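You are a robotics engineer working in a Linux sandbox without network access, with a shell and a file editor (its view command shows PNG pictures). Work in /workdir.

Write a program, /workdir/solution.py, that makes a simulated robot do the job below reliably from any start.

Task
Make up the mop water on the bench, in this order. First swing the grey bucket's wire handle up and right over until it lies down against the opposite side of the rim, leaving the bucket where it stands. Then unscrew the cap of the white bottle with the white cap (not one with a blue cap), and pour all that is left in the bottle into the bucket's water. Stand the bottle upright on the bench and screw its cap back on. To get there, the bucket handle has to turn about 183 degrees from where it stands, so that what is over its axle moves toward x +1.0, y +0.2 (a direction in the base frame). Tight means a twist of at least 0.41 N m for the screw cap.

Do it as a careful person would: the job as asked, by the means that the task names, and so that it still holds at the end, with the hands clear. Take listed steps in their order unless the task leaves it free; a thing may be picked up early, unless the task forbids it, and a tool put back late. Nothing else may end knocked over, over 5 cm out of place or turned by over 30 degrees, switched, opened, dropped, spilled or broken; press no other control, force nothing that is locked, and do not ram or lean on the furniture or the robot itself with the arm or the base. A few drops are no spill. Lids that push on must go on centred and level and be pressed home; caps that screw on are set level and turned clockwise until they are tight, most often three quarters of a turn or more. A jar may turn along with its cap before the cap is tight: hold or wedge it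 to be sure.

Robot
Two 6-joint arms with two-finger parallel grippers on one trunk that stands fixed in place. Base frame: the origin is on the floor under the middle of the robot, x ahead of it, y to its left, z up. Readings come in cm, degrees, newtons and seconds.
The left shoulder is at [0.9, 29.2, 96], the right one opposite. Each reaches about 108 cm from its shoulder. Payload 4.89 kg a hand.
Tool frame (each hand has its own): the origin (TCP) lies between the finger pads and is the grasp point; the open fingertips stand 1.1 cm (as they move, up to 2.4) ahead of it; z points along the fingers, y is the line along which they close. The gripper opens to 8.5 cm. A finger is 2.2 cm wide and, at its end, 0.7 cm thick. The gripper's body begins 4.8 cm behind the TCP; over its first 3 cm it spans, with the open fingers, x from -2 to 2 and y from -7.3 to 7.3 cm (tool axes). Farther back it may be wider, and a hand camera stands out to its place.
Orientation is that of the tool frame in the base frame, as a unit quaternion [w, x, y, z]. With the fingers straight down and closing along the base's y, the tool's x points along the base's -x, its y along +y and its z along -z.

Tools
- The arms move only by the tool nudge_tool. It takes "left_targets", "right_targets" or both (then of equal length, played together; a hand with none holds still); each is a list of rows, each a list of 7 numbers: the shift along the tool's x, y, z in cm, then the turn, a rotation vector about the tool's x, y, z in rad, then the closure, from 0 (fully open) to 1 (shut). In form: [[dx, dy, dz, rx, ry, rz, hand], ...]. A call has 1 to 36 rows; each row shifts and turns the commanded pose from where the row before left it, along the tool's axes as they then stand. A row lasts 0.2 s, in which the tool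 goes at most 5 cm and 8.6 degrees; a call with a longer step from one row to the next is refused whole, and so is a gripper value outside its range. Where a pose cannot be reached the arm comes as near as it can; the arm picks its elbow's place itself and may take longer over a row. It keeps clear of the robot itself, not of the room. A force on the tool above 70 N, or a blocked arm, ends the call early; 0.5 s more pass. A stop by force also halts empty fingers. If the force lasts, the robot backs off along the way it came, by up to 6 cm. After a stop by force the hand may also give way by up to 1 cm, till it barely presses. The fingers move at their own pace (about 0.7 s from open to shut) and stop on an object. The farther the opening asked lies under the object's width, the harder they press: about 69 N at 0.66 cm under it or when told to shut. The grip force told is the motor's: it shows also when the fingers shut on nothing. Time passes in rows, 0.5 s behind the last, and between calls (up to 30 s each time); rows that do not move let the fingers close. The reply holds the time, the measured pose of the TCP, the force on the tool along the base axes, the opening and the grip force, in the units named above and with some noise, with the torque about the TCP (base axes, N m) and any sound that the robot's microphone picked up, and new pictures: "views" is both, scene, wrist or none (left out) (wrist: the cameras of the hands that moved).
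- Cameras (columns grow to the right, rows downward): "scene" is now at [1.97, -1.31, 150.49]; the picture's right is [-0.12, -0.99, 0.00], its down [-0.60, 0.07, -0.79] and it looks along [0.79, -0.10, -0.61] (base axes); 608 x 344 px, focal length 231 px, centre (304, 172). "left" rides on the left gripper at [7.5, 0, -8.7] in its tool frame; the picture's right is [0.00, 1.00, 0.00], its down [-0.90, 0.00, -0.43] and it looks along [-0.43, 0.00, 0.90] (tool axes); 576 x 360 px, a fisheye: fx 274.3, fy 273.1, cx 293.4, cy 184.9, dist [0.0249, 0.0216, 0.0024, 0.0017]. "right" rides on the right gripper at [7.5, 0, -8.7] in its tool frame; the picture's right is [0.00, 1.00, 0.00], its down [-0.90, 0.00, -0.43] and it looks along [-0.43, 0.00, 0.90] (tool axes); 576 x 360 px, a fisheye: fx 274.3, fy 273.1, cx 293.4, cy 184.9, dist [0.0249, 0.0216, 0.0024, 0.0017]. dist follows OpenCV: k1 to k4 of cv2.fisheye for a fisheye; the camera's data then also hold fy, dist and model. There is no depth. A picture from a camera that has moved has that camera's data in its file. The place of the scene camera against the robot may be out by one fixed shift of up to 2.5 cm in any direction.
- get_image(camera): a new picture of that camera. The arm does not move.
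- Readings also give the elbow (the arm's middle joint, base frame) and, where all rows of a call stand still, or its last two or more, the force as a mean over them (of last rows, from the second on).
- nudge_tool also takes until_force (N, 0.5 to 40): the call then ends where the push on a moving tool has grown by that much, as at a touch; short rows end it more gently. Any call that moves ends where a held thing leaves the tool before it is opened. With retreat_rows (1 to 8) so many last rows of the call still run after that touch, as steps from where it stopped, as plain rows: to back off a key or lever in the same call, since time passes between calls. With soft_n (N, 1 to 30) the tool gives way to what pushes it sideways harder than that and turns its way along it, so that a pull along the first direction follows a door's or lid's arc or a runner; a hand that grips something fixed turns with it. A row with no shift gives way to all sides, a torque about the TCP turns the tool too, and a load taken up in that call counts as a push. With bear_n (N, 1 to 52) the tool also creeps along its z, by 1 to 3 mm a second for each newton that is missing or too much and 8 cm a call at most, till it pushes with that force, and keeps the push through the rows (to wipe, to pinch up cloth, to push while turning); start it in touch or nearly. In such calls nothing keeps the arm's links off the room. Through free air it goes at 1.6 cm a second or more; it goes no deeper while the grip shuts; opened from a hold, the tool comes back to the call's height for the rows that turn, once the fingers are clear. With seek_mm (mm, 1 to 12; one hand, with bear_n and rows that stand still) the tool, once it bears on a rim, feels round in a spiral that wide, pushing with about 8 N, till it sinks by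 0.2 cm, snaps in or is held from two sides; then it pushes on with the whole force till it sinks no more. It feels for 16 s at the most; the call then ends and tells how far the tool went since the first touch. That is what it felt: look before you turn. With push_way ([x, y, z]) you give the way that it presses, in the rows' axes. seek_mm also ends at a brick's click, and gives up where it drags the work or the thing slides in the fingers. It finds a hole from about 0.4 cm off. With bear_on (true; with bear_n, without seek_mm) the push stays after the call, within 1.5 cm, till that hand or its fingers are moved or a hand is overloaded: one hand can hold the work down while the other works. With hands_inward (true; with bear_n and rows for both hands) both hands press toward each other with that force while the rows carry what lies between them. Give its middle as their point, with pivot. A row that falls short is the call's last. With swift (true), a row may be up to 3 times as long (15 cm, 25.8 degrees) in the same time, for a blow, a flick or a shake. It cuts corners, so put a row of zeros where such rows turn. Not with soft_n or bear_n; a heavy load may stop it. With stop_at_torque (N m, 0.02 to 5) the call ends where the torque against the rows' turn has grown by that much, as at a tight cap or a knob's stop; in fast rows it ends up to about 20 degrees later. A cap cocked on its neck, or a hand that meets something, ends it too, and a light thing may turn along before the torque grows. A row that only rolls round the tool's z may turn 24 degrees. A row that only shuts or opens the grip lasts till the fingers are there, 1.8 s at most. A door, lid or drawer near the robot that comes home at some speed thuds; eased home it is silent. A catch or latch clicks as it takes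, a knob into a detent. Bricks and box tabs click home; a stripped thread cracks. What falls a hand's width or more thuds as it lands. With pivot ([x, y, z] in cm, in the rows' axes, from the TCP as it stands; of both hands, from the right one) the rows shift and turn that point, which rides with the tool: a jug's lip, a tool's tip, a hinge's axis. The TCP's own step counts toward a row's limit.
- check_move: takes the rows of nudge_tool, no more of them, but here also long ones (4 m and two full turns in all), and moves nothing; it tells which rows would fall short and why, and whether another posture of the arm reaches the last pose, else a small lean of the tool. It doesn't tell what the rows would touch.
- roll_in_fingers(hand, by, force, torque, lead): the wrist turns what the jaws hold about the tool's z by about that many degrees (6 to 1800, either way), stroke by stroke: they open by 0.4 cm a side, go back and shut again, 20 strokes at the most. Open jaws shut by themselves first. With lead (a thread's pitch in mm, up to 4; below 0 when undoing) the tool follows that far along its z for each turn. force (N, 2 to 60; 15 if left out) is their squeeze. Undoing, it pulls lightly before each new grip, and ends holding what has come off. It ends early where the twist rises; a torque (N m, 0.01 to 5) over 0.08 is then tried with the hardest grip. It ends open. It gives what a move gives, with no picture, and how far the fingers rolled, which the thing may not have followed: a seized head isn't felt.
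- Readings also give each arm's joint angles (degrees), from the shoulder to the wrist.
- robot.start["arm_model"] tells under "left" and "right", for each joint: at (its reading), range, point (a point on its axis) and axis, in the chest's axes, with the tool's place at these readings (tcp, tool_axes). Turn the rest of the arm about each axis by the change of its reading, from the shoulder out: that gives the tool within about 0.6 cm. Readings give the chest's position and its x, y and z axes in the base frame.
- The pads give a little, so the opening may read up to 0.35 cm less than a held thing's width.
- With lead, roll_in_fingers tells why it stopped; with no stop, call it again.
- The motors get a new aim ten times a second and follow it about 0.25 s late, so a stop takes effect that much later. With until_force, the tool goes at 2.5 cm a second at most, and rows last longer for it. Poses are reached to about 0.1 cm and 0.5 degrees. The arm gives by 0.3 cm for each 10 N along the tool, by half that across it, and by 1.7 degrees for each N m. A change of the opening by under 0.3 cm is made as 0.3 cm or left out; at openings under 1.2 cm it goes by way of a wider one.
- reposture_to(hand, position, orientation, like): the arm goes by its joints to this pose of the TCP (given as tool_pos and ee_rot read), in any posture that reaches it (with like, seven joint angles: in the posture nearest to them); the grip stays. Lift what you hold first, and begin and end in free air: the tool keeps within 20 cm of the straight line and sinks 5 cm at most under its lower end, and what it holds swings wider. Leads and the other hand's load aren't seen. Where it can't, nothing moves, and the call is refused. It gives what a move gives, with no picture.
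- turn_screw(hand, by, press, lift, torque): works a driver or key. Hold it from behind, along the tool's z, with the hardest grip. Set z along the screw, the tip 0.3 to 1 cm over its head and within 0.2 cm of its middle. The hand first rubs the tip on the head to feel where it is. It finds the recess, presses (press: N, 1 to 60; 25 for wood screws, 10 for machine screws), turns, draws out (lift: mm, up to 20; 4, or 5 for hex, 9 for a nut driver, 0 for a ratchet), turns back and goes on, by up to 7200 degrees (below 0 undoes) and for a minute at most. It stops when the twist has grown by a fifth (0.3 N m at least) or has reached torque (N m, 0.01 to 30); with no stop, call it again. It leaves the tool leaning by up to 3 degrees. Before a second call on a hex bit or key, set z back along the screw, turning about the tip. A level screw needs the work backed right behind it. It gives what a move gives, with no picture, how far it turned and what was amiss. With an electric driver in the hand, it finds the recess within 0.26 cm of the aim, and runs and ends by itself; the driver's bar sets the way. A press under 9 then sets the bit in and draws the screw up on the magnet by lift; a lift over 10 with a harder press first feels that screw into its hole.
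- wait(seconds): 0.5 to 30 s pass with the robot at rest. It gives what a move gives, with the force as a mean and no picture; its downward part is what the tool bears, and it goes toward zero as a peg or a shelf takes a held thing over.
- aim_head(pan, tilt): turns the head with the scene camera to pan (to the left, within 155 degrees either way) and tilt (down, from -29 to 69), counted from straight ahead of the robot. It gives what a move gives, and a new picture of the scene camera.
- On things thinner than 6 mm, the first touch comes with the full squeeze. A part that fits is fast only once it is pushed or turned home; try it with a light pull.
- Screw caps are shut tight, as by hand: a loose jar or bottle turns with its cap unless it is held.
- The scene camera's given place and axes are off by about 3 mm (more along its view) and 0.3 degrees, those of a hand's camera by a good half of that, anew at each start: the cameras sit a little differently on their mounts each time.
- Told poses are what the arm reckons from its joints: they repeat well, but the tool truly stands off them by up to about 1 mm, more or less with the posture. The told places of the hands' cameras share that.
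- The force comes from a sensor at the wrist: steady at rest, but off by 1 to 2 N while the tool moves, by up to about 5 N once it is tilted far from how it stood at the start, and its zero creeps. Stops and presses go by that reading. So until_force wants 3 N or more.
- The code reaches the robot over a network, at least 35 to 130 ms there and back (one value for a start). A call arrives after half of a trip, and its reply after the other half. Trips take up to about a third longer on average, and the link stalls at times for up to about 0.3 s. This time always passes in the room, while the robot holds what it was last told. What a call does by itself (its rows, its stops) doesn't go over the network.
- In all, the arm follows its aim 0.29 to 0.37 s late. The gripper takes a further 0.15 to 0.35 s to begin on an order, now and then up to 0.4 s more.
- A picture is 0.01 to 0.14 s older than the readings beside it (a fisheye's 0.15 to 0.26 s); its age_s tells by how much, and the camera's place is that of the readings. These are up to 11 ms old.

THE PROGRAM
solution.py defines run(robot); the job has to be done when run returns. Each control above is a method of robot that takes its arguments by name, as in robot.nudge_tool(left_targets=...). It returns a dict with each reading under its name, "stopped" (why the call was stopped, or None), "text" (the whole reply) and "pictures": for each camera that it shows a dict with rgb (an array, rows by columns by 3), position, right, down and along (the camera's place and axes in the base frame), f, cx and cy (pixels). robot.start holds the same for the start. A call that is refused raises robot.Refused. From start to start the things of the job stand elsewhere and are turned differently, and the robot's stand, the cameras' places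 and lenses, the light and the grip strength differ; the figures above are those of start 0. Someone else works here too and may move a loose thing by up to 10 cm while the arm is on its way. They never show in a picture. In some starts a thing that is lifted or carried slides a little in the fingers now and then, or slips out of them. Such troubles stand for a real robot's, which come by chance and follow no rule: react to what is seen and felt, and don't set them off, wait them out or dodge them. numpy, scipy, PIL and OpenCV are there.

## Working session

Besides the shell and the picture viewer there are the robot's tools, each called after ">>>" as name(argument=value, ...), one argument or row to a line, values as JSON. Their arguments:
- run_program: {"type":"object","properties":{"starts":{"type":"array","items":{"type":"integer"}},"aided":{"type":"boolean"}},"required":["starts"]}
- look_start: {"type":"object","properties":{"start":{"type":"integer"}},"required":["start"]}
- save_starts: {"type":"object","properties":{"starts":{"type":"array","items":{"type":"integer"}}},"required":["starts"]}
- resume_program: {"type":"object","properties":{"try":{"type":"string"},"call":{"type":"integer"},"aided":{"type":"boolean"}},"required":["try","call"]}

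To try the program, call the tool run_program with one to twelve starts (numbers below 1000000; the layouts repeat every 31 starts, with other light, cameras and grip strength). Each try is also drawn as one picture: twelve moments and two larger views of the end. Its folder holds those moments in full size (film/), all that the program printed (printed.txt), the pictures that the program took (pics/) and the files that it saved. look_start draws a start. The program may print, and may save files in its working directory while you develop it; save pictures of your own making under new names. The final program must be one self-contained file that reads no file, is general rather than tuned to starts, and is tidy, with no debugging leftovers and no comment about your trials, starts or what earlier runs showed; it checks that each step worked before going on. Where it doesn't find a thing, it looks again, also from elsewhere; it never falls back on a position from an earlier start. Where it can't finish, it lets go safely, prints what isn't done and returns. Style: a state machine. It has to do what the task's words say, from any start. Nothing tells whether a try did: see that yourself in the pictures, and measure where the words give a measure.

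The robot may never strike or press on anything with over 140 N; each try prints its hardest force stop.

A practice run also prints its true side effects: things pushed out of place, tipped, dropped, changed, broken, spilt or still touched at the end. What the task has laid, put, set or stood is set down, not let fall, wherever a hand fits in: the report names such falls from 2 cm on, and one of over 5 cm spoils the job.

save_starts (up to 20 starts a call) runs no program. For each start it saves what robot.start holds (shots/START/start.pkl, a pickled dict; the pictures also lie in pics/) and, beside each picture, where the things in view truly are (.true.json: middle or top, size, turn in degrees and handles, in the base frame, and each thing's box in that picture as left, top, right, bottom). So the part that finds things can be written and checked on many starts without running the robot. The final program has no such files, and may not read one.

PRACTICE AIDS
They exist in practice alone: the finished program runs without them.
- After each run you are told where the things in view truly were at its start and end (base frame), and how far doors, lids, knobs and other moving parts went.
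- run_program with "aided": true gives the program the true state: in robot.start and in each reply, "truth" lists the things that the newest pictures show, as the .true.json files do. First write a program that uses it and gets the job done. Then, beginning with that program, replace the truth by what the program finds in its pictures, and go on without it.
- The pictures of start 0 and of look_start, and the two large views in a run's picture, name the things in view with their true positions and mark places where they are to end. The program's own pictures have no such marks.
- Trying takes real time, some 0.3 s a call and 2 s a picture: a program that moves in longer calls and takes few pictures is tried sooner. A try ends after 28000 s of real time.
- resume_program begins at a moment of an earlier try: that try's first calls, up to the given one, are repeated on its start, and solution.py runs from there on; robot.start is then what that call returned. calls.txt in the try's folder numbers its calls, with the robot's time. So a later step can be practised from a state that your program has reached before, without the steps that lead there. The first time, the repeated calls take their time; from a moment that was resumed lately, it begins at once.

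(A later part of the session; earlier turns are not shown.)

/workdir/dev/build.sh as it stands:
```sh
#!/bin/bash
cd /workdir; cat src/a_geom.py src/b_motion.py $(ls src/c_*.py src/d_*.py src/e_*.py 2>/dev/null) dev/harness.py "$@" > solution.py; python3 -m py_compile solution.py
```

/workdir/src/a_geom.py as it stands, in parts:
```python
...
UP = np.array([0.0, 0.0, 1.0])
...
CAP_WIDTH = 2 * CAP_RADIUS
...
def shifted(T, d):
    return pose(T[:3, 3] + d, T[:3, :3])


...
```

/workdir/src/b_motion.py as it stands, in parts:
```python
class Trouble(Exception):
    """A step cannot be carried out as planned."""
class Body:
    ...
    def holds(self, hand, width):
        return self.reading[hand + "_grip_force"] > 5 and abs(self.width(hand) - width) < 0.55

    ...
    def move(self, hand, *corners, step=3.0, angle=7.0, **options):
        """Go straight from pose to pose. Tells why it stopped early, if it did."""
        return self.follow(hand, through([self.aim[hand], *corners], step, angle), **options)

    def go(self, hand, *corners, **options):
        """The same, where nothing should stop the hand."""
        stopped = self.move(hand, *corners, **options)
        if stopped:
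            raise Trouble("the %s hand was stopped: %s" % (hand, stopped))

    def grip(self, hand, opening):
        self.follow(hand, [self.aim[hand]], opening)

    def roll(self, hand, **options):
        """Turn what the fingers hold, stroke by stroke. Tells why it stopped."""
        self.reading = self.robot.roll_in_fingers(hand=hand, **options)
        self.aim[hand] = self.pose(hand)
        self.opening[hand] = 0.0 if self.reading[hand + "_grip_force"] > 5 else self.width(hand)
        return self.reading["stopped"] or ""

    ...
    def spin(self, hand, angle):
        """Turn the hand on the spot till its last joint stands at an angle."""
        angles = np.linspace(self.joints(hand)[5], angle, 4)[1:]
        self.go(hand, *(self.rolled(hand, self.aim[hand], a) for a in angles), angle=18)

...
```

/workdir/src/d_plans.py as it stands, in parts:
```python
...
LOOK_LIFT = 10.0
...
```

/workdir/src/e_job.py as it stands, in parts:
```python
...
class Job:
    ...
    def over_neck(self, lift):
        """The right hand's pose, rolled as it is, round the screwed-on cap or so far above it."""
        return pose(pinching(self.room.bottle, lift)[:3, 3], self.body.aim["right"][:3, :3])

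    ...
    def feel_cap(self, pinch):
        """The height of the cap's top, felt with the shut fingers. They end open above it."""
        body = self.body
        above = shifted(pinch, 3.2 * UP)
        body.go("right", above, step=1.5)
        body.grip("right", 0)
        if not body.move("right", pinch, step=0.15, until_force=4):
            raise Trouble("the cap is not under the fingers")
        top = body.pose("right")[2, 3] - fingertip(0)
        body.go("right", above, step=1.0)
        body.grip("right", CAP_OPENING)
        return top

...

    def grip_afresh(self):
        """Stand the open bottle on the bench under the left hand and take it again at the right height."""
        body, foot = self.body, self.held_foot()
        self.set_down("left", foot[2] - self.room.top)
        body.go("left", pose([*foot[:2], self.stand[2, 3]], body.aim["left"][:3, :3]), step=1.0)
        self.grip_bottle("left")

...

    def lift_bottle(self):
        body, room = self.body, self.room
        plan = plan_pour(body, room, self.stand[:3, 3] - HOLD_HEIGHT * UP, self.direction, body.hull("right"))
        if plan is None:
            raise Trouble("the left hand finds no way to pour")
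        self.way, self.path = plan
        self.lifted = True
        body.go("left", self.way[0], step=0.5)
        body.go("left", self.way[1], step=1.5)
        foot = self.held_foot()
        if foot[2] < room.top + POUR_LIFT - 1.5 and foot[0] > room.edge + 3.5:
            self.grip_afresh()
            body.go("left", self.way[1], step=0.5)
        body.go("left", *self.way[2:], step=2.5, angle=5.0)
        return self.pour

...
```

View /workdir/dev/m.png

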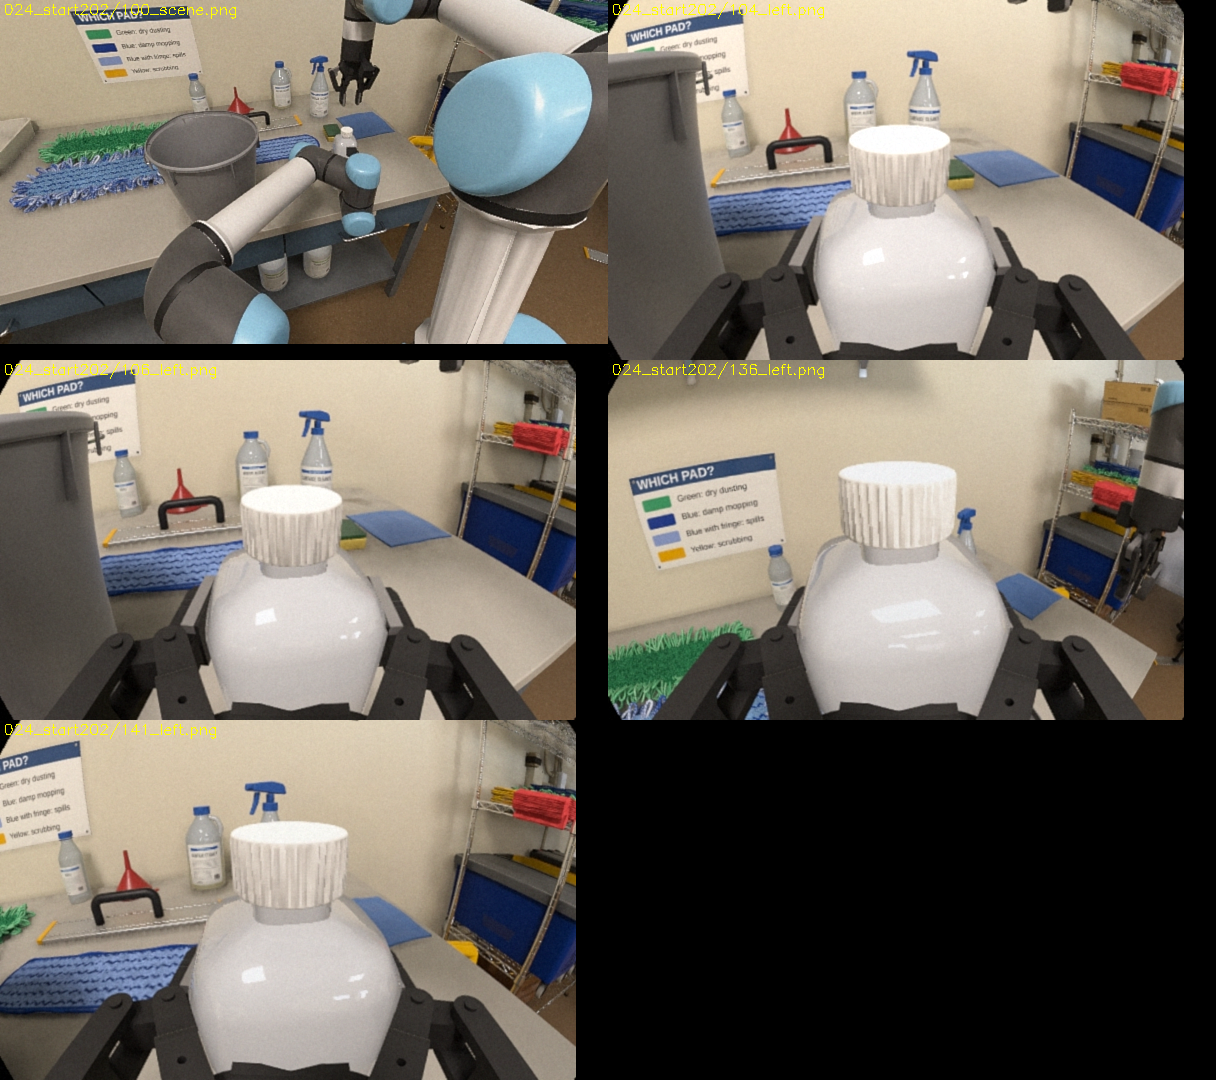

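```bash
cd /workdir && grep -n 'Lx[1-9]' runs/024_start202/printed.txt | sed -E 's/ T=.*//' | cut -c1-120 | sed -n '1,24p' | awk '{print $2,$3,$(NF-1),$NF}' | tr '\n' ';'; python3 - <<'E'
p='src/e_job.py'; s=open(p).read()
a=s.index('''        body.grip("right", 0)
        if not body.holds("right", CAP_WIDTH):
            raise Trouble("the right hand has no hold of the cap")
        if not any("come off"'''); b=s.index('    def lift_bottle(self):')
s=s[:a]+'''        for _ in range(3):
            self.grip_cap()
            body.roll("right", by=-900, force=50, lead=-3)
            self.grip_cap()
            if not body.move("right", shifted(body.aim["right"], 2.5 * UP), step=0.4, until_force=10):
                break
        else:
            raise Trouble("the cap does not come off")
        self.grip_cap()
        self.cap_off = True
        body.go("right", self.over_neck(LOOK_LIFT), step=1.5)
        body.spin("right", 0)
        return self.seat_cap if "poured" in self.done else self.lift_bottle

'''+s[b:]
s=s.replace('''    def grip_afresh(self):''','''    def grip_cap(self):
        if not self.body.holds("right", CAP_WIDTH):
            self.body.grip("right", 0)
        if not self.body.holds("right", CAP_WIDTH):
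            raise Trouble("the right hand has no hold of the cap")

    def grip_afresh(self):''')
open(p,'w').write(s)
E
dev/build.sh dev/a2.py
```

```text
#1 nudge p=[45.58,19.42,139.28] F=[3.5,-0.4,-1.3];#8 nudge p=[48.03,4.65,115.89] F=[8.6,-0.8,-1.2];#11 nudge p=[54.73,0.72,111.48] F=[7.5,-0.6,-1.6];#12 nudge p=[58.19,2.25,120.24] F=[5.8,-2.2,-1.8];#13 nudge p=[70.54,8.76,125.58] F=[5.1,-2.7,-1.6];#14 nudge p=[78.07,11.13,111.32] F=[5.2,-3.5,-1.8];#15 nudge p=[79.26,17.02,114.87] F=[5.6,-3.3,-1.6];#16 nudge p=[79.26,17.0,114.87] F=[5.4,-3.4,-2.0];#17 nudge p=[37.42,53.94,138.88] F=[5.8,-1.6,-2.0];#18 nudge p=[45.61,19.42,139.32] F=[3.6,0.2,-0.8];#24 nudge p=[37.44,53.94,139.03] F=[4.9,-2.3,-1.6];#29 nudge p=[73.17,21.16,132.19] F=[2.4,-1.2,-1.5];#35 nudge p=[37.38,53.93,138.9] F=[5.7,-1.9,-2.1];#52 nudge p=[53.7,30.66,143.24] F=[9.4,-2.2,-2.0];#54 nudge p=[55.8,-32.93,98.88] F=[12.2,0.0,-1.2];#57 nudge p=[59.44,-33.85,98.97] F=[11.1,0.5,-1.2];#58 nudge p=[66.16,-35.94,98.98] F=[10.9,0.2,-1.1];#59 nudge p=[66.16,-35.92,98.97] F=[11.0,0.9,-1.0];#79 nudge p=[66.1,-35.91,102.94] F=[11.4,0.0,-3.7];#80 nudge p=[56.75,-21.66,102.84] F=[11.9,0.3,-2.9];#85 nudge p=[56.73,-21.7,102.79] F=[11.9,0.0,-0.3];#86 nudge p=[56.73,-21.69,102.79] F=[11.7,0.3,-0.6];#87 nudge p=[57.73,-22.13,98.86] F=[11.5,0.3,-0.7];#88 nudge p=[57.71,-22.13,98.87] F=[10.8,0.3,-0.5];
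```

>>> run_program(
  starts=[202,217,218,219,220,221,222,223,224,225,226,227],
)

```text
start 202: the program ran to its end; ended at 370 s after 129 calls; force stops 0; side effects: none; picture: runs/025_start202/film.png
truly, at the start (base frame, cm): bucket handle middle [55.5, -1.5, 109.8], turned to 93.0 degrees (shut 93.0, open -93.0); neutral cleaner bottle middle [65.3, -23.6, 96.6], turned 54.0 degrees; bucket middle [67.6, 3.9, 99.2], turned -66.0 degrees; screw cap middle [65.3, -23.6, 106.6], turned 54.0 degrees
truly, at the end (base frame, cm): neutral cleaner bottle middle [66.2, -36.0, 96.6], turned 83.0 degrees; bucket middle [67.6, 3.9, 99.2], turned -66.0 degrees; pad bench top top [97.3, 15.0, 86.0], turned -90.0 degrees
truly, parts that move: bucket handle turns from 93 (shut) to -93 (open) degrees: 93 at the start, -93 to 93 on the way, -93 at the end; brush drawer slides from 0 (shut) to 400 (open) mm: 0 at the start, 0 to 0 on the way, 0 at the end; glove drawer slides from 0 (shut) to 400 (open) mm: 0 at the start, 0 to 0 on the way, 0 at the end

start 217: the program ran to its end; ended at 367 s after 127 calls; force stops 0; side effects: none; picture: runs/025_start217/film.png
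truly, at the start (base frame, cm): bucket handle middle [49.3, 4.0, 109.8], turned to 93.0 degrees (shut 93.0, open -93.0); neutral cleaner bottle middle [70.7, -19.2, 96.6], turned 169.0 degrees; bucket middle [62.3, 6.6, 99.2], turned -79.0 degrees
truly, at the end (base frame, cm): neutral cleaner bottle middle [64.7, -35.4, 96.6], turned 171.0 degrees; bucket middle [62.3, 6.6, 99.2], turned -79.0 degrees; pad bench top top [92.3, 10.0, 86.0], turned -90.0 degrees
truly, parts that move: bucket handle turns from 93 (shut) to -93 (open) degrees: 93 at the start, -93 to 93 on the way, -93 at the end; brush drawer slides from 0 (shut) to 400 (open) mm: 0 at the start, 0 to 0 on the way, 0 at the end; glove drawer slides from 0 (shut) to 400 (open) mm: 0 at the start, 0 to 0 on the way, 0 at the end

start 218: the program ran to its end; ended at 350 s after 123 calls; force stops 0; side effects: none; picture: runs/025_start218/film.png
truly, at the start (base frame, cm): bucket handle middle [66.0, 1.7, 109.8], turned to 93.0 degrees (shut 93.0, open -93.0); neutral cleaner bottle middle [67.4, -20.1, 96.6], turned -167.0 degrees; bucket middle [66.0, 15.0, 99.2], turned 0.0 degrees; screw cap middle [67.4, -20.1, 106.6], turned -167.0 degrees
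truly, at the end (base frame, cm): bucket handle middle [66.0, 28.2, 109.8], turned to -93.0 degrees (shut 93.0, open -93.0); neutral cleaner bottle middle [65.0, -23.1, 96.6], turned 158.0 degrees; bucket middle [66.0, 15.0, 99.2], turned 0.0 degrees; pad bench top top [92.3, 10.0, 86.0], turned -90.0 degrees
truly, parts that move: bucket handle turns from 93 (shut) to -93 (open) degrees: 93 at the start, -93 to 93 on the way, -93 at the end; brush drawer slides from 0 (shut) to 400 (open) mm: 0 at the start, 0 to 0 on the way, 0 at the end; glove drawer slides from 0 (shut) to 400 (open) mm: 0 at the start, 0 to 0 on the way, 0 at the end

start 219: the program ran to its end; ended at 358 s after 123 calls; force stops 0; side effects: none; picture: runs/025_start219/film.png
truly, at the start (base frame, cm): bucket handle middle [58.5, 10.5, 109.8], turned to 93.0 degrees (shut 93.0, open -93.0); neutral cleaner bottle middle [71.0, -25.0, 96.6], turned 10.0 degrees; bucket middle [63.0, 23.0, 99.2], turned -20.0 degrees; pad bench top top [92.3, 15.0, 86.0], turned -90.0 degrees
truly, at the end (base frame, cm): bucket handle middle [67.5, 35.5, 109.8], turned to -93.0 degrees (shut 93.0, open -93.0); neutral cleaner bottle middle [64.4, -21.1, 96.6], turned -20.0 degrees; bucket middle [63.0, 23.0, 99.2], turned -20.0 degrees; pad bench top top [92.3, 15.0, 86.0], turned -90.0 degrees
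truly, parts that move: bucket handle turns from 93 (shut) to -93 (open) degrees: 93 at the start, -93 to 93 on the way, -93 at the end; brush drawer slides from 0 (shut) to 400 (open) mm: 0 at the start, 0 to 0 on the way, 0 at the end; trigger turns from 0 (shut) to 20 (open) degrees: -0 at the start, -0 to -0 on the way, -0 at the end; glove drawer slides from 0 (shut) to 400 (open) mm: 0 at the start, 0 to 0 on the way, 0 at the end

start 220: the program ran to its end; ended at 339 s after 119 calls; force stops 0; side effects: none; picture: runs/025_start220/film.png
truly, at the start (base frame, cm): bucket handle middle [63.5, -3.4, 109.8], turned to 93.0 degrees (shut 93.0, open -93.0); neutral cleaner bottle middle [66.9, -36.1, 96.6], turned -25.0 degrees; bucket middle [62.1, 9.8, 99.2], turned 6.0 degrees
truly, at the end (base frame, cm): bucket handle middle [60.7, 23.0, 109.8], turned to -93.0 degrees (shut 93.0, open -93.0); neutral cleaner bottle middle [64.7, -33.7, 96.6], turned -10.0 degrees; bucket middle [62.1, 9.8, 99.2], turned 6.0 degrees; pad bench top top [92.3, 5.0, 86.0], turned -90.0 degrees
truly, parts that move: bucket handle turns from 93 (shut) to -93 (open) degrees: 93 at the start, -93 to 93 on the way, -93 at the end; brush drawer slides from 0 (shut) to 400 (open) mm: 0 at the start, 0 to 0 on the way, 0 at the end; glove drawer slides from 0 (shut) to 400 (open) mm: 0 at the start, 0 to 0 on the way, 0 at the end

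start 221: the program ran to its end; ended at 359 s after 123 calls; force stops 0; side effects: none; picture: runs/025_start221/film.png
truly, at the start (base frame, cm): bucket handle middle [66.0, 1.7, 109.8], turned to 93.0 degrees (shut 93.0, open -93.0); neutral cleaner bottle middle [74.6, -26.6, 96.6], turned -126.0 degrees; bucket middle [66.0, 15.0, 99.2], turned 0.0 degrees
truly, at the end (base frame, cm): bucket handle middle [66.0, 28.3, 109.8], turned to -93.0 degrees (shut 93.0, open -93.0); neutral cleaner bottle middle [64.6, -26.9, 96.6], turned -113.0 degrees; bucket middle [66.0, 15.0, 99.2], turned 0.0 degrees; pad bench top top [92.3, 10.0, 86.0], turned -90.0 degrees
truly, parts that move: bucket handle turns from 93 (shut) to -93 (open) degrees: 93 at the start, -93 to 93 on the way, -93 at the end; brush drawer slides from 0 (shut) to 400 (open) mm: 0 at the start, 0 to 0 on the way, 0 at the end; trigger turns from 0 (shut) to 20 (open) degrees: -0 at the start, -0 to -0 on the way, -0 at the end; glove drawer slides from 0 (shut) to 400 (open) mm: 0 at the start, 0 to 0 on the way, 0 at the end

start 222: the program ran to its end; ended at 357 s after 124 calls; force stops 0; side effects: none; picture: runs/025_start222/film.png
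truly, at the start (base frame, cm): bucket handle middle [66.0, 1.7, 109.8], turned to 93.0 degrees (shut 93.0, open -93.0); neutral cleaner bottle middle [64.5, -31.7, 96.6], turned -149.0 degrees; bucket middle [66.0, 15.0, 99.2], turned 0.0 degrees
truly, at the end (base frame, cm): bucket handle middle [66.0, 28.3, 109.8], turned to -93.0 degrees (shut 93.0, open -93.0); neutral cleaner bottle middle [65.0, -28.4, 96.6], turned -110.0 degrees; bucket middle [66.0, 15.0, 99.2], turned 0.0 degrees; pad bench top top [92.3, 10.0, 86.0], turned -90.0 degrees
truly, parts that move: bucket handle turns from 93 (shut) to -93 (open) degrees: 93 at the start, -93 to 93 on the way, -93 at the end; brush drawer slides from 0 (shut) to 400 (open) mm: 0 at the start, 0 to 0 on the way, 0 at the end; glove drawer slides from 0 (shut) to 400 (open) mm: 0 at the start, 0 to 0 on the way, 0 at the end

start 223: the program ran to its end; ended at 355 s after 124 calls; force stops 0; side effects: none; picture: runs/025_start223/film.png
truly, at the start (base frame, cm): bucket handle middle [71.0, 6.7, 109.8], turned to 93.0 degrees (shut 93.0, open -93.0); neutral cleaner bottle middle [75.2, -15.1, 96.6], turned 25.0 degrees; bucket middle [71.0, 20.0, 99.2], turned 0.0 degrees
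truly, at the end (base frame, cm): bucket handle middle [71.0, 33.3, 109.8], turned to -93.0 degrees (shut 93.0, open -93.0); neutral cleaner bottle middle [69.1, -16.0, 96.6], turned -10.0 degrees; bucket middle [71.0, 20.0, 99.2], turned 0.0 degrees; pad bench top top [97.3, 15.0, 86.0], turned -90.0 degrees
truly, parts that move: bucket handle turns from 93 (shut) to -93 (open) degrees: 93 at the start, -93 to 93 on the way, -93 at the end; brush drawer slides from 0 (shut) to 400 (open) mm: 0 at the start, 0 to 0 on the way, 0 at the end; glove drawer slides from 0 (shut) to 400 (open) mm: 0 at the start, 0 to 0 on the way, 0 at the end

start 224: the program ran to its end; ended at 327 s after 110 calls; force stops 0; side effects: none; picture: runs/025_start224/film.png
truly, at the start (base frame, cm): bucket handle middle [55.4, -3.0, 109.8], turned to 93.0 degrees (shut 93.0, open -93.0); neutral cleaner bottle middle [58.1, -29.5, 96.6], turned -11.0 degrees; bucket middle [56.4, 10.2, 99.2], turned -4.0 degrees; screw cap middle [58.1, -29.5, 106.6], turned -11.0 degrees
truly, at the end (base frame, cm): bucket handle middle [57.4, 23.4, 109.8], turned to -93.0 degrees (shut 93.0, open -93.0); neutral cleaner bottle middle [58.1, -30.0, 96.6], turned -5.0 degrees; bucket middle [56.4, 10.2, 99.2], turned -4.0 degrees; pad bench top top [87.3, 10.0, 86.0], turned -90.0 degrees
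truly, parts that move: bucket handle turns from 93 (shut) to -93 (open) degrees: 93 at the start, -93 to 93 on the way, -93 at the end; brush drawer slides from 0 (shut) to 400 (open) mm: 0 at the start, 0 to 0 on the way, 0 at the end; glove drawer slides from 0 (shut) to 400 (open) mm: 0 at the start, 0 to 0 on the way, 0 at the end

start 225: the program ran to its end; ended at 335 s after 120 calls; force stops 0; side effects: none; picture: runs/025_start225/film.png
truly, at the start (base frame, cm): bucket handle middle [68.0, -16.8, 109.8], turned to 93.0 degrees (shut 93.0, open -93.0); neutral cleaner bottle middle [73.3, -37.4, 96.6], turned -131.0 degrees; bucket middle [69.8, -3.6, 99.2], turned -8.0 degrees
truly, at the end (base frame, cm): bucket handle middle [71.6, 9.5, 109.8], turned to -93.0 degrees (shut 93.0, open -93.0); neutral cleaner bottle middle [60.7, -37.9, 96.6], turned -102.0 degrees; bucket middle [69.8, -3.6, 99.2], turned -8.0 degrees; pad bench top top [97.3, 5.0, 86.0], turned -90.0 degrees; screw cap middle [60.7, -37.9, 106.6], turned 161.0 degrees
truly, parts that move: bucket handle turns from 93 (shut) to -93 (open) degrees: 93 at the start, -93 to 93 on the way, -93 at the end; brush drawer slides from 0 (shut) to 400 (open) mm: 0 at the start, 0 to 0 on the way, 0 at the end; trigger turns from 0 (shut) to 20 (open) degrees: -0 at the start, -0 to -0 on the way, -0 at the end; glove drawer slides from 0 (shut) to 400 (open) mm: 0 at the start, 0 to 0 on the way, 0 at the end

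start 226: the program ran to its end; ended at 362 s after 124 calls; force stops 0; side effects: none; picture: runs/025_start226/film.png
truly, at the start (base frame, cm): bucket handle middle [67.1, 9.0, 109.8], turned to 93.0 degrees (shut 93.0, open -93.0); neutral cleaner bottle middle [79.2, -27.9, 96.6], turned -172.0 degrees; bucket middle [69.5, 22.1, 99.2], turned -11.0 degrees; pad bench top top [97.3, 10.0, 86.0], turned -90.0 degrees
truly, at the end (base frame, cm): bucket handle middle [71.9, 35.1, 109.8], turned to -93.0 degrees (shut 93.0, open -93.0); neutral cleaner bottle middle [69.3, -21.4, 96.6], turned 163.0 degrees; bucket middle [69.5, 22.1, 99.2], turned -11.0 degrees; pad bench top top [97.3, 10.0, 86.0], turned -90.0 degrees
truly, parts that move: bucket handle turns from 93 (shut) to -93 (open) degrees: 93 at the start, -93 to 93 on the way, -93 at the end; brush drawer slides from 0 (shut) to 400 (open) mm: 0 at the start, 0 to 0 on the way, 0 at the end; trigger turns from 0 (shut) to 20 (open) degrees: -0 at the start, -0 to -0 on the way, -0 at the end; glove drawer slides from 0 (shut) to 400 (open) mm: 0 at the start, 0 to 0 on the way, 0 at the end

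start 227: the program ran to its end; ended at 352 s after 123 calls; force stops 0; side effects: none; picture: runs/025_start227/film.png
truly, at the start (base frame, cm): bucket handle middle [61.0, 1.7, 109.8], turned to 93.0 degrees (shut 93.0, open -93.0); neutral cleaner bottle middle [56.2, -25.3, 96.6], turned 98.0 degrees; bucket middle [61.0, 15.0, 99.2], turned 0.0 degrees; screw cap middle [56.2, -25.3, 106.6], turned 98.0 degrees
truly, at the end (base frame, cm): bucket handle middle [61.0, 28.3, 109.8], turned to -93.0 degrees (shut 93.0, open -93.0); neutral cleaner bottle middle [60.2, -24.8, 96.6], turned 70.0 degrees; bucket middle [61.0, 15.0, 99.2], turned 0.0 degrees; pad bench top top [87.3, 10.0, 86.0], turned -90.0 degrees
truly, parts that move: bucket handle turns from 93 (shut) to -93 (open) degrees: 93 at the start, -93 to 93 on the way, -93 at the end; brush drawer slides from 0 (shut) to 400 (open) mm: 0 at the start, 0 to 0 on the way, 0 at the end; glove drawer slides from 0 (shut) to 400 (open) mm: 0 at the start, 0 to 0 on the way, 0 at the end
```

```bash
cd /workdir; python3 dev/key.py '025*'
```

```text
025_start202 shift  felt [107.47, 107.47] roll ['-331.0', '279.0'] dw 1.7 held [89.8, 117.7, 90.1] seek 1 ['seat_c: in row 10  it sank and bears again,'] OK
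025_start217 shift  felt [107.54, 107.53] roll ['-331.0', '277.0'] dw 0.4 held [89.7, 117.3, 89.9] seek 0  OK
025_start218 shift  felt [107.5, 107.54] roll ['-331.0', '274.0'] dw 1.7 held [89.6, 117.4, 90.2] seek 0  OK
025_start219 shift  felt [107.54, 107.55] roll ['-331.0', '274.0'] dw 0.8 held [89.9, 117.7, 90.3] seek 0  OK
025_start220 shift  felt [107.58, 107.58] roll ['-331.0', '279.0'] dw 1.3 held [89.8, 117.6, 90.2] seek 0  OK
025_start221 shift  felt [107.54, 107.56] roll ['-331.0', '276.0'] dw 1.0 held [89.7, 117.3, 90.1] seek 0  OK
025_start222 shift  felt [107.45, 107.45] roll ['-331.0', '275.0'] dw 1.0 held [89.9, 117.5, 89.8] seek 0  OK
025_start223 shift  felt [107.49, 107.5] roll ['-331.0', '276.0'] dw 1.0 held [89.9, 117.7, 90.0] seek 1 ['seat_c: in row 10  it sank and bears again,'] OK
025_start224   felt [107.43, 107.43] roll ['-331.0', '279.0'] dw 2.1 held [89.8, 117.4, 90.1] seek 1 ['seat_c: in row 10  it sank and bears again,'] OK
025_start225 shift  felt [107.52, 107.51] roll ['-331.0', '279.0'] dw 1.4 held [89.6, 117.3, 90.0] seek 1 ['seat_c: in row 10  it sank and bears again,'] OK
025_start226 shift  felt [107.45, 107.49] roll ['-331.0', '276.0'] dw 1.0 held [90.1, 117.4, 90.0] seek 1 ['seat_c: in row 10  it sank and bears again,'] OK
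025_start227 shift  felt [107.47, 107.49] roll ['-331.0', '274.0'] dw 1.2 held [89.8, 117.4, 89.9] seek 0  OK
```

>>> run_program(
  starts=[228,229,230,231,232,239,240,241,242,243,245,247],
)

```text
start 228: the program ran to its end; ended at 226 s after 80 calls; force stops 0; side effects: flask neutral tipped; flask neutral/cap is still touched; picture: runs/026_start228/film.png
truly, at the start (base frame, cm): bucket handle middle [63.4, 9.0, 109.8], turned to 93.0 degrees (shut 93.0, open -93.0); neutral cleaner bottle middle [74.3, -28.1, 96.6], turned 62.0 degrees; bucket middle [64.1, 22.3, 99.2], turned -3.0 degrees; pad bench top top [92.3, 15.0, 86.0], turned -90.0 degrees
truly, at the end (base frame, cm): neutral cleaner bottle middle [75.7, -31.8, 89.4], turned 34.0 degrees; bucket middle [64.1, 22.3, 99.2], turned -3.0 degrees; pad bench top top [92.3, 15.0, 86.0], turned -90.0 degrees; screw cap middle [74.4, -28.0, 111.2], turned -120.0 degrees; damp mop pad middle [88.0, -14.0, 86.5], its own corners [[81.9, 5.9, 86.5], [80.6, -33.5, 86.5], [94.1, -33.9, 86.5], [95.4, 5.4, 86.5]], 100% lying open; sponge middle [91.0, -45.0, 87.6]; trigger middle [109.7, -42.5, 109.2], turned to -0.0 degrees (shut 0.0, open 20.0); spray head middle [110.6, -45.0, 101.0], turned -70.0 degrees; glove drawer middle [69.0, -40.7, 71.9], slid to 0.0 (shut 0.0, open 40.0); hand mop frame middle [107.0, -13.0, 90.2], turned -89.0 degrees; surface cleaner spray bottle middle [111.0, -46.0, 97.4], turned -70.0 degrees
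truly, parts that move: bucket handle turns from 93 (shut) to -93 (open) degrees: 93 at the start, -93 to 93 on the way, -93 at the end; brush drawer slides from 0 (shut) to 400 (open) mm: 0 at the start, 0 to 0 on the way, 0 at the end; trigger turns from 0 (shut) to 20 (open) degrees: -0 at the start, -0 to -0 on the way, -0 at the end; glove drawer slides from 0 (shut) to 400 (open) mm: 0 at the start, 0 to 0 on the way, 0 at the end

start 229: the program ran to its end; ended at 344 s after 123 calls; force stops 0; side effects: none; picture: runs/026_start229/film.png
truly, at the start (base frame, cm): bucket handle middle [57.3, 0.4, 109.8], turned to 93.0 degrees (shut 93.0, open -93.0); neutral cleaner bottle middle [64.1, -21.5, 96.6], turned 146.0 degrees; bucket middle [62.3, 12.7, 99.2], turned -22.0 degrees; screw cap middle [64.1, -21.5, 106.6], turned 146.0 degrees
truly, at the end (base frame, cm): bucket handle middle [67.3, 25.0, 109.8], turned to -93.0 degrees (shut 93.0, open -93.0); neutral cleaner bottle middle [64.5, -27.4, 96.6], turned 170.0 degrees; bucket middle [62.3, 12.7, 99.2], turned -22.0 degrees; pad bench top top [92.3, 10.0, 86.0], turned -90.0 degrees
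truly, parts that move: bucket handle turns from 93 (shut) to -93 (open) degrees: 93 at the start, -93 to 93 on the way, -93 at the end; brush drawer slides from 0 (shut) to 400 (open) mm: 0 at the start, 0 to 0 on the way, 0 at the end; glove drawer slides from 0 (shut) to 400 (open) mm: 0 at the start, 0 to 0 on the way, 0 at the end

start 230: the program ran to its end; ended at 468 s after 147 calls; force stops 0; side effects: none; picture: runs/026_start230/film.png
truly, at the start (base frame, cm): bucket handle middle [43.5, 18.9, 109.8], turned to 93.0 degrees (shut 93.0, open -93.0); neutral cleaner bottle middle [60.6, -28.2, 96.6], turned 143.0 degrees; bucket middle [56.3, 22.3, 99.2], turned -75.0 degrees; pad bench top top [87.3, 10.0, 86.0], turned -90.0 degrees; screw cap middle [60.6, -28.2, 106.6], turned 143.0 degrees
truly, at the end (base frame, cm): bucket handle middle [69.1, 25.7, 109.8], turned to -93.0 degrees (shut 93.0, open -93.0); neutral cleaner bottle middle [59.0, -21.8, 96.6], turned 168.0 degrees; bucket middle [56.3, 22.3, 99.2], turned -75.0 degrees; pad bench top top [87.3, 10.0, 86.0], turned -90.0 degrees; screw cap middle [74.1, -8.5, 87.7], turned 42.0 degrees; damp mop pad middle [83.0, -19.0, 86.5], its own corners [[76.9, 0.9, 86.5], [75.6, -38.4, 86.5], [89.1, -38.9, 86.5], [90.4, 0.4, 86.5]], 100% lying open; glove drawer middle [64.0, -45.7, 71.9], slid to 0.0 (shut 0.0, open 40.0); brush drawer middle [64.0, 10.0, 71.9], slid to 0.0 (shut 0.0, open 40.0)
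truly, parts that move: bucket handle turns from 93 (shut) to -93 (open) degrees: 93 at the start, -93 to 93 on the way, -93 at the end; brush drawer slides from 0 (shut) to 400 (open) mm: 0 at the start, 0 to 0 on the way, 0 at the end; glove drawer slides from 0 (shut) to 400 (open) mm: 0 at the start, 0 to 0 on the way, 0 at the end

start 231: the program ran to its end; ended at 321 s after 109 calls; force stops 0; side effects: none; picture: runs/026_start231/film.png
truly, at the start (base frame, cm): bucket handle middle [66.0, 1.7, 109.8], turned to 93.0 degrees (shut 93.0, open -93.0); neutral cleaner bottle middle [60.3, -18.8, 96.6], turned 165.0 degrees; bucket middle [66.0, 15.0, 99.2], turned 0.0 degrees; screw cap middle [60.3, -18.8, 106.6], turned 165.0 degrees
truly, at the end (base frame, cm): bucket handle middle [66.0, 28.3, 109.8], turned to -93.0 degrees (shut 93.0, open -93.0); neutral cleaner bottle middle [60.7, -18.6, 96.6], turned 170.0 degrees; bucket middle [66.0, 15.0, 99.2], turned 0.0 degrees; pad bench top top [92.3, 10.0, 86.0], turned -90.0 degrees
truly, parts that move: bucket handle turns from 93 (shut) to -93 (open) degrees: 93 at the start, -93 to 93 on the way, -93 at the end; brush drawer slides from 0 (shut) to 400 (open) mm: 0 at the start, 0 to 0 on the way, 0 at the end; glove drawer slides from 0 (shut) to 400 (open) mm: 0 at the start, 0 to 0 on the way, 0 at the end

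start 232: the program ran to its end; ended at 386 s after 135 calls; force stops 0; side effects: none; picture: runs/026_start232/film.png
truly, at the start (base frame, cm): bucket handle middle [75.2, 15.6, 109.8], turned to 93.0 degrees (shut 93.0, open -93.0); neutral cleaner bottle middle [55.0, -28.9, 96.6], turned -160.0 degrees; bucket middle [62.3, 18.7, 99.2], turned 77.0 degrees; pad bench top top [92.3, 10.0, 86.0], turned -90.0 degrees; screw cap middle [55.0, -28.9, 106.6], turned -160.0 degrees
truly, at the end (base frame, cm): bucket handle middle [49.4, 21.8, 109.8], turned to -93.0 degrees (shut 93.0, open -93.0); neutral cleaner bottle middle [64.7, -25.2, 96.6], turned 149.0 degrees; bucket middle [62.3, 18.7, 99.2], turned 76.0 degrees; pad bench top top [92.3, 10.0, 86.0], turned -90.0 degrees
truly, parts that move: bucket handle turns from 93 (shut) to -93 (open) degrees: 93 at the start, -93 to 93 on the way, -93 at the end; brush drawer slides from 0 (shut) to 400 (open) mm: 0 at the start, 0 to 0 on the way, 0 at the end; glove drawer slides from 0 (shut) to 400 (open) mm: 0 at the start, 0 to 0 on the way, 0 at the end

start 239: the program ran to its end; ended at 352 s after 121 calls; force stops 0; side effects: none; picture: runs/026_start239/film.png
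truly, at the start (base frame, cm): bucket handle middle [66.4, -5.0, 109.8], turned to 93.0 degrees (shut 93.0, open -93.0); neutral cleaner bottle middle [69.8, -32.9, 96.6], turned 38.0 degrees; bucket middle [63.6, 8.0, 99.2], turned 12.0 degrees
truly, at the end (base frame, cm): bucket handle middle [60.9, 20.9, 109.8], turned to -93.0 degrees (shut 93.0, open -93.0); neutral cleaner bottle middle [64.5, -32.5, 96.6], turned 69.0 degrees; bucket middle [63.6, 8.0, 99.2], turned 12.0 degrees; pad bench top top [92.3, 10.0, 86.0], turned -90.0 degrees
truly, parts that move: bucket handle turns from 93 (shut) to -93 (open) degrees: 93 at the start, -93 to 93 on the way, -93 at the end; brush drawer slides from 0 (shut) to 400 (open) mm: 0 at the start, 0 to 0 on the way, 0 at the end; trigger turns from 0 (shut) to 20 (open) degrees: -0 at the start, -0 to -0 on the way, -0 at the end; glove drawer slides from 0 (shut) to 400 (open) mm: 0 at the start, 0 to 0 on the way, 0 at the end

start 240: the program ran to its end; ended at 353 s after 123 calls; force stops 0; side effects: none; picture: runs/026_start240/film.png
truly, at the start (base frame, cm): bucket handle middle [64.9, 2.3, 109.8], turned to 93.0 degrees (shut 93.0, open -93.0); neutral cleaner bottle middle [64.3, -16.7, 96.6], turned -150.0 degrees; bucket middle [64.3, 15.6, 99.2], turned 2.0 degrees; screw cap middle [64.3, -16.7, 106.6], turned -150.0 degrees
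truly, at the end (base frame, cm): bucket handle middle [63.8, 28.8, 109.8], turned to -93.0 degrees (shut 93.0, open -93.0); neutral cleaner bottle middle [64.2, -22.6, 96.6], turned 166.0 degrees; bucket middle [64.3, 15.6, 99.2], turned 2.0 degrees; pad bench top top [92.3, 10.0, 86.0], turned -90.0 degrees
truly, parts that move: bucket handle turns from 93 (shut) to -93 (open) degrees: 93 at the start, -93 to 93 on the way, -93 at the end; brush drawer slides from 0 (shut) to 400 (open) mm: 0 at the start, 0 to 0 on the way, 0 at the end; glove drawer slides from 0 (shut) to 400 (open) mm: 0 at the start, 0 to 0 on the way, 0 at the end

start 241: the program ran to its end; ended at 348 s after 123 calls; force stops 0; side effects: none; picture: runs/026_start241/film.png
truly, at the start (base frame, cm): bucket handle middle [57.6, 9.3, 109.8], turned to 93.0 degrees (shut 93.0, open -93.0); neutral cleaner bottle middle [63.4, -25.5, 96.6], turned 121.0 degrees; bucket middle [61.5, 22.0, 99.2], turned -17.0 degrees; pad bench top top [92.3, 10.0, 86.0], turned -90.0 degrees
truly, at the end (base frame, cm): bucket handle middle [65.4, 34.7, 109.8], turned to -93.0 degrees (shut 93.0, open -93.0); neutral cleaner bottle middle [64.4, -22.0, 96.6], turned 149.0 degrees; bucket middle [61.5, 22.0, 99.2], turned -17.0 degrees; pad bench top top [92.3, 10.0, 86.0], turned -90.0 degrees
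truly, parts that move: bucket handle turns from 93 (shut) to -93 (open) degrees: 93 at the start, -93 to 93 on the way, -93 at the end; brush drawer slides from 0 (shut) to 400 (open) mm: 0 at the start, 0 to 0 on the way, 0 at the end; glove drawer slides from 0 (shut) to 400 (open) mm: 0 at the start, 0 to 0 on the way, 0 at the end

start 242: the program ran to its end; ended at 358 s after 126 calls; force stops 0; side effects: none; picture: runs/026_start242/film.png
truly, at the start (base frame, cm): bucket handle middle [47.9, 6.2, 109.8], turned to 93.0 degrees (shut 93.0, open -93.0); neutral cleaner bottle middle [63.8, -39.1, 96.6], turned 61.0 degrees; bucket middle [61.0, 8.1, 99.2], turned -82.0 degrees
truly, at the end (base frame, cm): bucket handle middle [74.1, 10.0, 109.8], turned to -93.0 degrees (shut 93.0, open -93.0); neutral cleaner bottle middle [64.6, -36.2, 96.6], turned 79.0 degrees; bucket middle [61.0, 8.1, 99.2], turned -82.0 degrees; pad bench top top [92.3, 5.0, 86.0], turned -90.0 degrees
truly, parts that move: bucket handle turns from 93 (shut) to -93 (open) degrees: 93 at the start, -93 to 93 on the way, -93 at the end; brush drawer slides from 0 (shut) to 400 (open) mm: 0 at the start, 0 to 0 on the way, 0 at the end; glove drawer slides from 0 (shut) to 400 (open) mm: 0 at the start, 0 to 0 on the way, 0 at the end

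start 243: the program ran to its end; ended at 358 s after 124 calls; force stops 0; side effects: none; picture: runs/026_start243/film.png
truly, at the start (base frame, cm): bucket handle middle [53.3, 5.3, 109.8], turned to 93.0 degrees (shut 93.0, open -93.0); neutral cleaner bottle middle [64.9, -29.7, 96.6], turned -135.0 degrees; bucket middle [57.9, 17.8, 99.2], turned -20.0 degrees; pad bench top top [87.3, 10.0, 86.0], turned -90.0 degrees
truly, at the end (base frame, cm): bucket handle middle [62.5, 30.3, 109.8], turned to -93.0 degrees (shut 93.0, open -93.0); neutral cleaner bottle middle [60.2, -26.7, 96.6], turned -112.0 degrees; bucket middle [57.9, 17.8, 99.2], turned -20.0 degrees; pad bench top top [87.3, 10.0, 86.0], turned -90.0 degrees
truly, parts that move: bucket handle turns from 93 (shut) to -93 (open) degrees: 93 at the start, -93 to 93 on the way, -93 at the end; brush drawer slides from 0 (shut) to 400 (open) mm: 0 at the start, 0 to 0 on the way, 0 at the end; trigger turns from 0 (shut) to 20 (open) degrees: -0 at the start, -0 to -0 on the way, -0 at the end; glove drawer slides from 0 (shut) to 400 (open) mm: 0 at the start, 0 to 0 on the way, 0 at the end

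start 245: the program ran to its end; ended at 356 s after 126 calls; force stops 0; side effects: none; picture: runs/026_start245/film.png
truly, at the start (base frame, cm): bucket handle middle [66.0, 1.7, 109.8], turned to 93.0 degrees (shut 93.0, open -93.0); neutral cleaner bottle middle [74.9, -32.1, 96.6], turned 149.0 degrees; bucket middle [66.0, 15.0, 99.2], turned 0.0 degrees; pad bench top top [92.3, 10.0, 86.0], turned -90.0 degrees
truly, at the end (base frame, cm): bucket handle middle [66.0, 28.3, 109.8], turned to -93.0 degrees (shut 93.0, open -93.0); neutral cleaner bottle middle [65.1, -28.4, 96.6], turned 156.0 degrees; bucket middle [66.0, 15.0, 99.2], turned 0.0 degrees; pad bench top top [92.3, 10.0, 86.0], turned -90.0 degrees
truly, parts that move: bucket handle turns from 93 (shut) to -93 (open) degrees: 93 at the start, -93 to 93 on the way, -93 at the end; brush drawer slides from 0 (shut) to 400 (open) mm: 0 at the start, 0 to 0 on the way, 0 at the end; trigger turns from 0 (shut) to 20 (open) degrees: -0 at the start, -0 to -0 on the way, -0 at the end; glove drawer slides from 0 (shut) to 400 (open) mm: 0 at the start, 0 to 0 on the way, 0 at the end

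start 247: the program ran to its end; ended at 324 s after 110 calls; force stops 0; side effects: none; picture: runs/026_start247/film.png
truly, at the start (base frame, cm): bucket handle middle [60.3, 9.3, 109.8], turned to 93.0 degrees (shut 93.0, open -93.0); neutral cleaner bottle middle [58.0, -16.2, 96.6], turned -17.0 degrees; bucket middle [60.6, 22.6, 99.2], turned -2.0 degrees; pad bench top top [92.3, 15.0, 86.0], turned -90.0 degrees; screw cap middle [58.0, -16.2, 106.6], turned -17.0 degrees
truly, at the end (base frame, cm): bucket handle middle [61.0, 35.9, 109.8], turned to -93.0 degrees (shut 93.0, open -93.0); neutral cleaner bottle middle [58.1, -16.0, 96.6], turned -10.0 degrees; bucket middle [60.6, 22.6, 99.2], turned -2.0 degrees; pad bench top top [92.3, 15.0, 86.0], turned -90.0 degrees
truly, parts that move: bucket handle turns from 93 (shut) to -93 (open) degrees: 93 at the start, -93 to 93 on the way, -93 at the end; brush drawer slides from 0 (shut) to 400 (open) mm: 0 at the start, 0 to 0 on the way, 0 at the end; glove drawer slides from 0 (shut) to 400 (open) mm: 0 at the start, 0 to 0 on the way, 0 at the end
```

```bash
cd /workdir; python3 dev/key.py '026*'
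```

```text
026_start228  {'recover': 1, 'give_up': 1} felt [107.5] roll ['-331.0'] dw 0.8 held [89.6, 117.2] seek 0 ['stand_: thud', 'stand_: in row 27  the held thing left the '] ['stand_bottle: the left hand was stopped: stopped in row 27 (left hand): the held thing left the tool; the comm', 'give_up: the bottle does not come to rest on the bench', 'Not done: screwing the cap back on']
026_start229 shift  felt [107.52, 107.52] roll ['-331.0', '278.0'] dw 1.7 held [89.9, 117.6, 90.2] seek 0  OK
026_start230 shift {'unscrew_cap': 2, 'recover': 1, 'give_up': 1} felt [107.54, 109.0, 107.23] roll ['-331.0', '720.0', '720.0'] dw 1.8 held [90.1, 117.7, 86.4] seek 0 ['unscre: thud'] ['unscrew_cap: the right hand has no hold of the cap', 'recover: the left hand finds no free way', 'Not done: screwing the cap back on']
026_start231   felt [107.43, 107.4] roll ['-331.0', '278.0'] dw 1.4 held [89.8, 117.5, 89.9] seek 1 ['seat_c: in row 10  it sank and bears again,'] OK
026_start232 shift  felt [107.53, 107.51] roll ['-331.0', '279.0'] dw 1.1 held [87.6, 87.7, 117.5, 89.7] seek 0  OK
026_start239 shift  felt [107.52, 107.56] roll ['-331.0', '275.0'] dw 1.5 held [89.6, 117.4, 90.0] seek 1 ['seat_c: in row 10  it sank and bears again,'] OK
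026_start240 shift  felt [107.4, 107.43] roll ['-331.0', '277.0'] dw 1.1 held [90.0, 117.8, 90.3] seek 0  OK
026_start241 shift  felt [107.5, 107.53] roll ['-331.0', '278.0'] dw 1.1 held [89.8, 117.5, 90.0] seek 0  OK
026_start242 shift  felt [107.46, 107.46] roll ['-331.0', '277.0'] dw 1.1 held [90.0, 117.6, 90.2] seek 1 ['seat_c: in row 10  it sank and bears again,'] OK
026_start243 shift  felt [107.48, 107.48] roll ['-331.0', '275.0'] dw 1.1 held [89.9, 117.3, 90.0] seek 1 ['seat_c: in row 10  it sank and bears again,'] OK
026_start245 shift  felt [107.49, 107.51] roll ['-331.0', '279.0'] dw 1.9 held [90.1, 117.7, 90.1] seek 1 ['seat_c: in row 10  it sank and bears again,'] OK
026_start247   felt [107.5, 107.49] roll ['-331.0', '257.0'] dw 1.4 held [89.6, 117.5, 90.0] seek 1 ['seat_c: in row 10  it sank and bears again,'] OK
```

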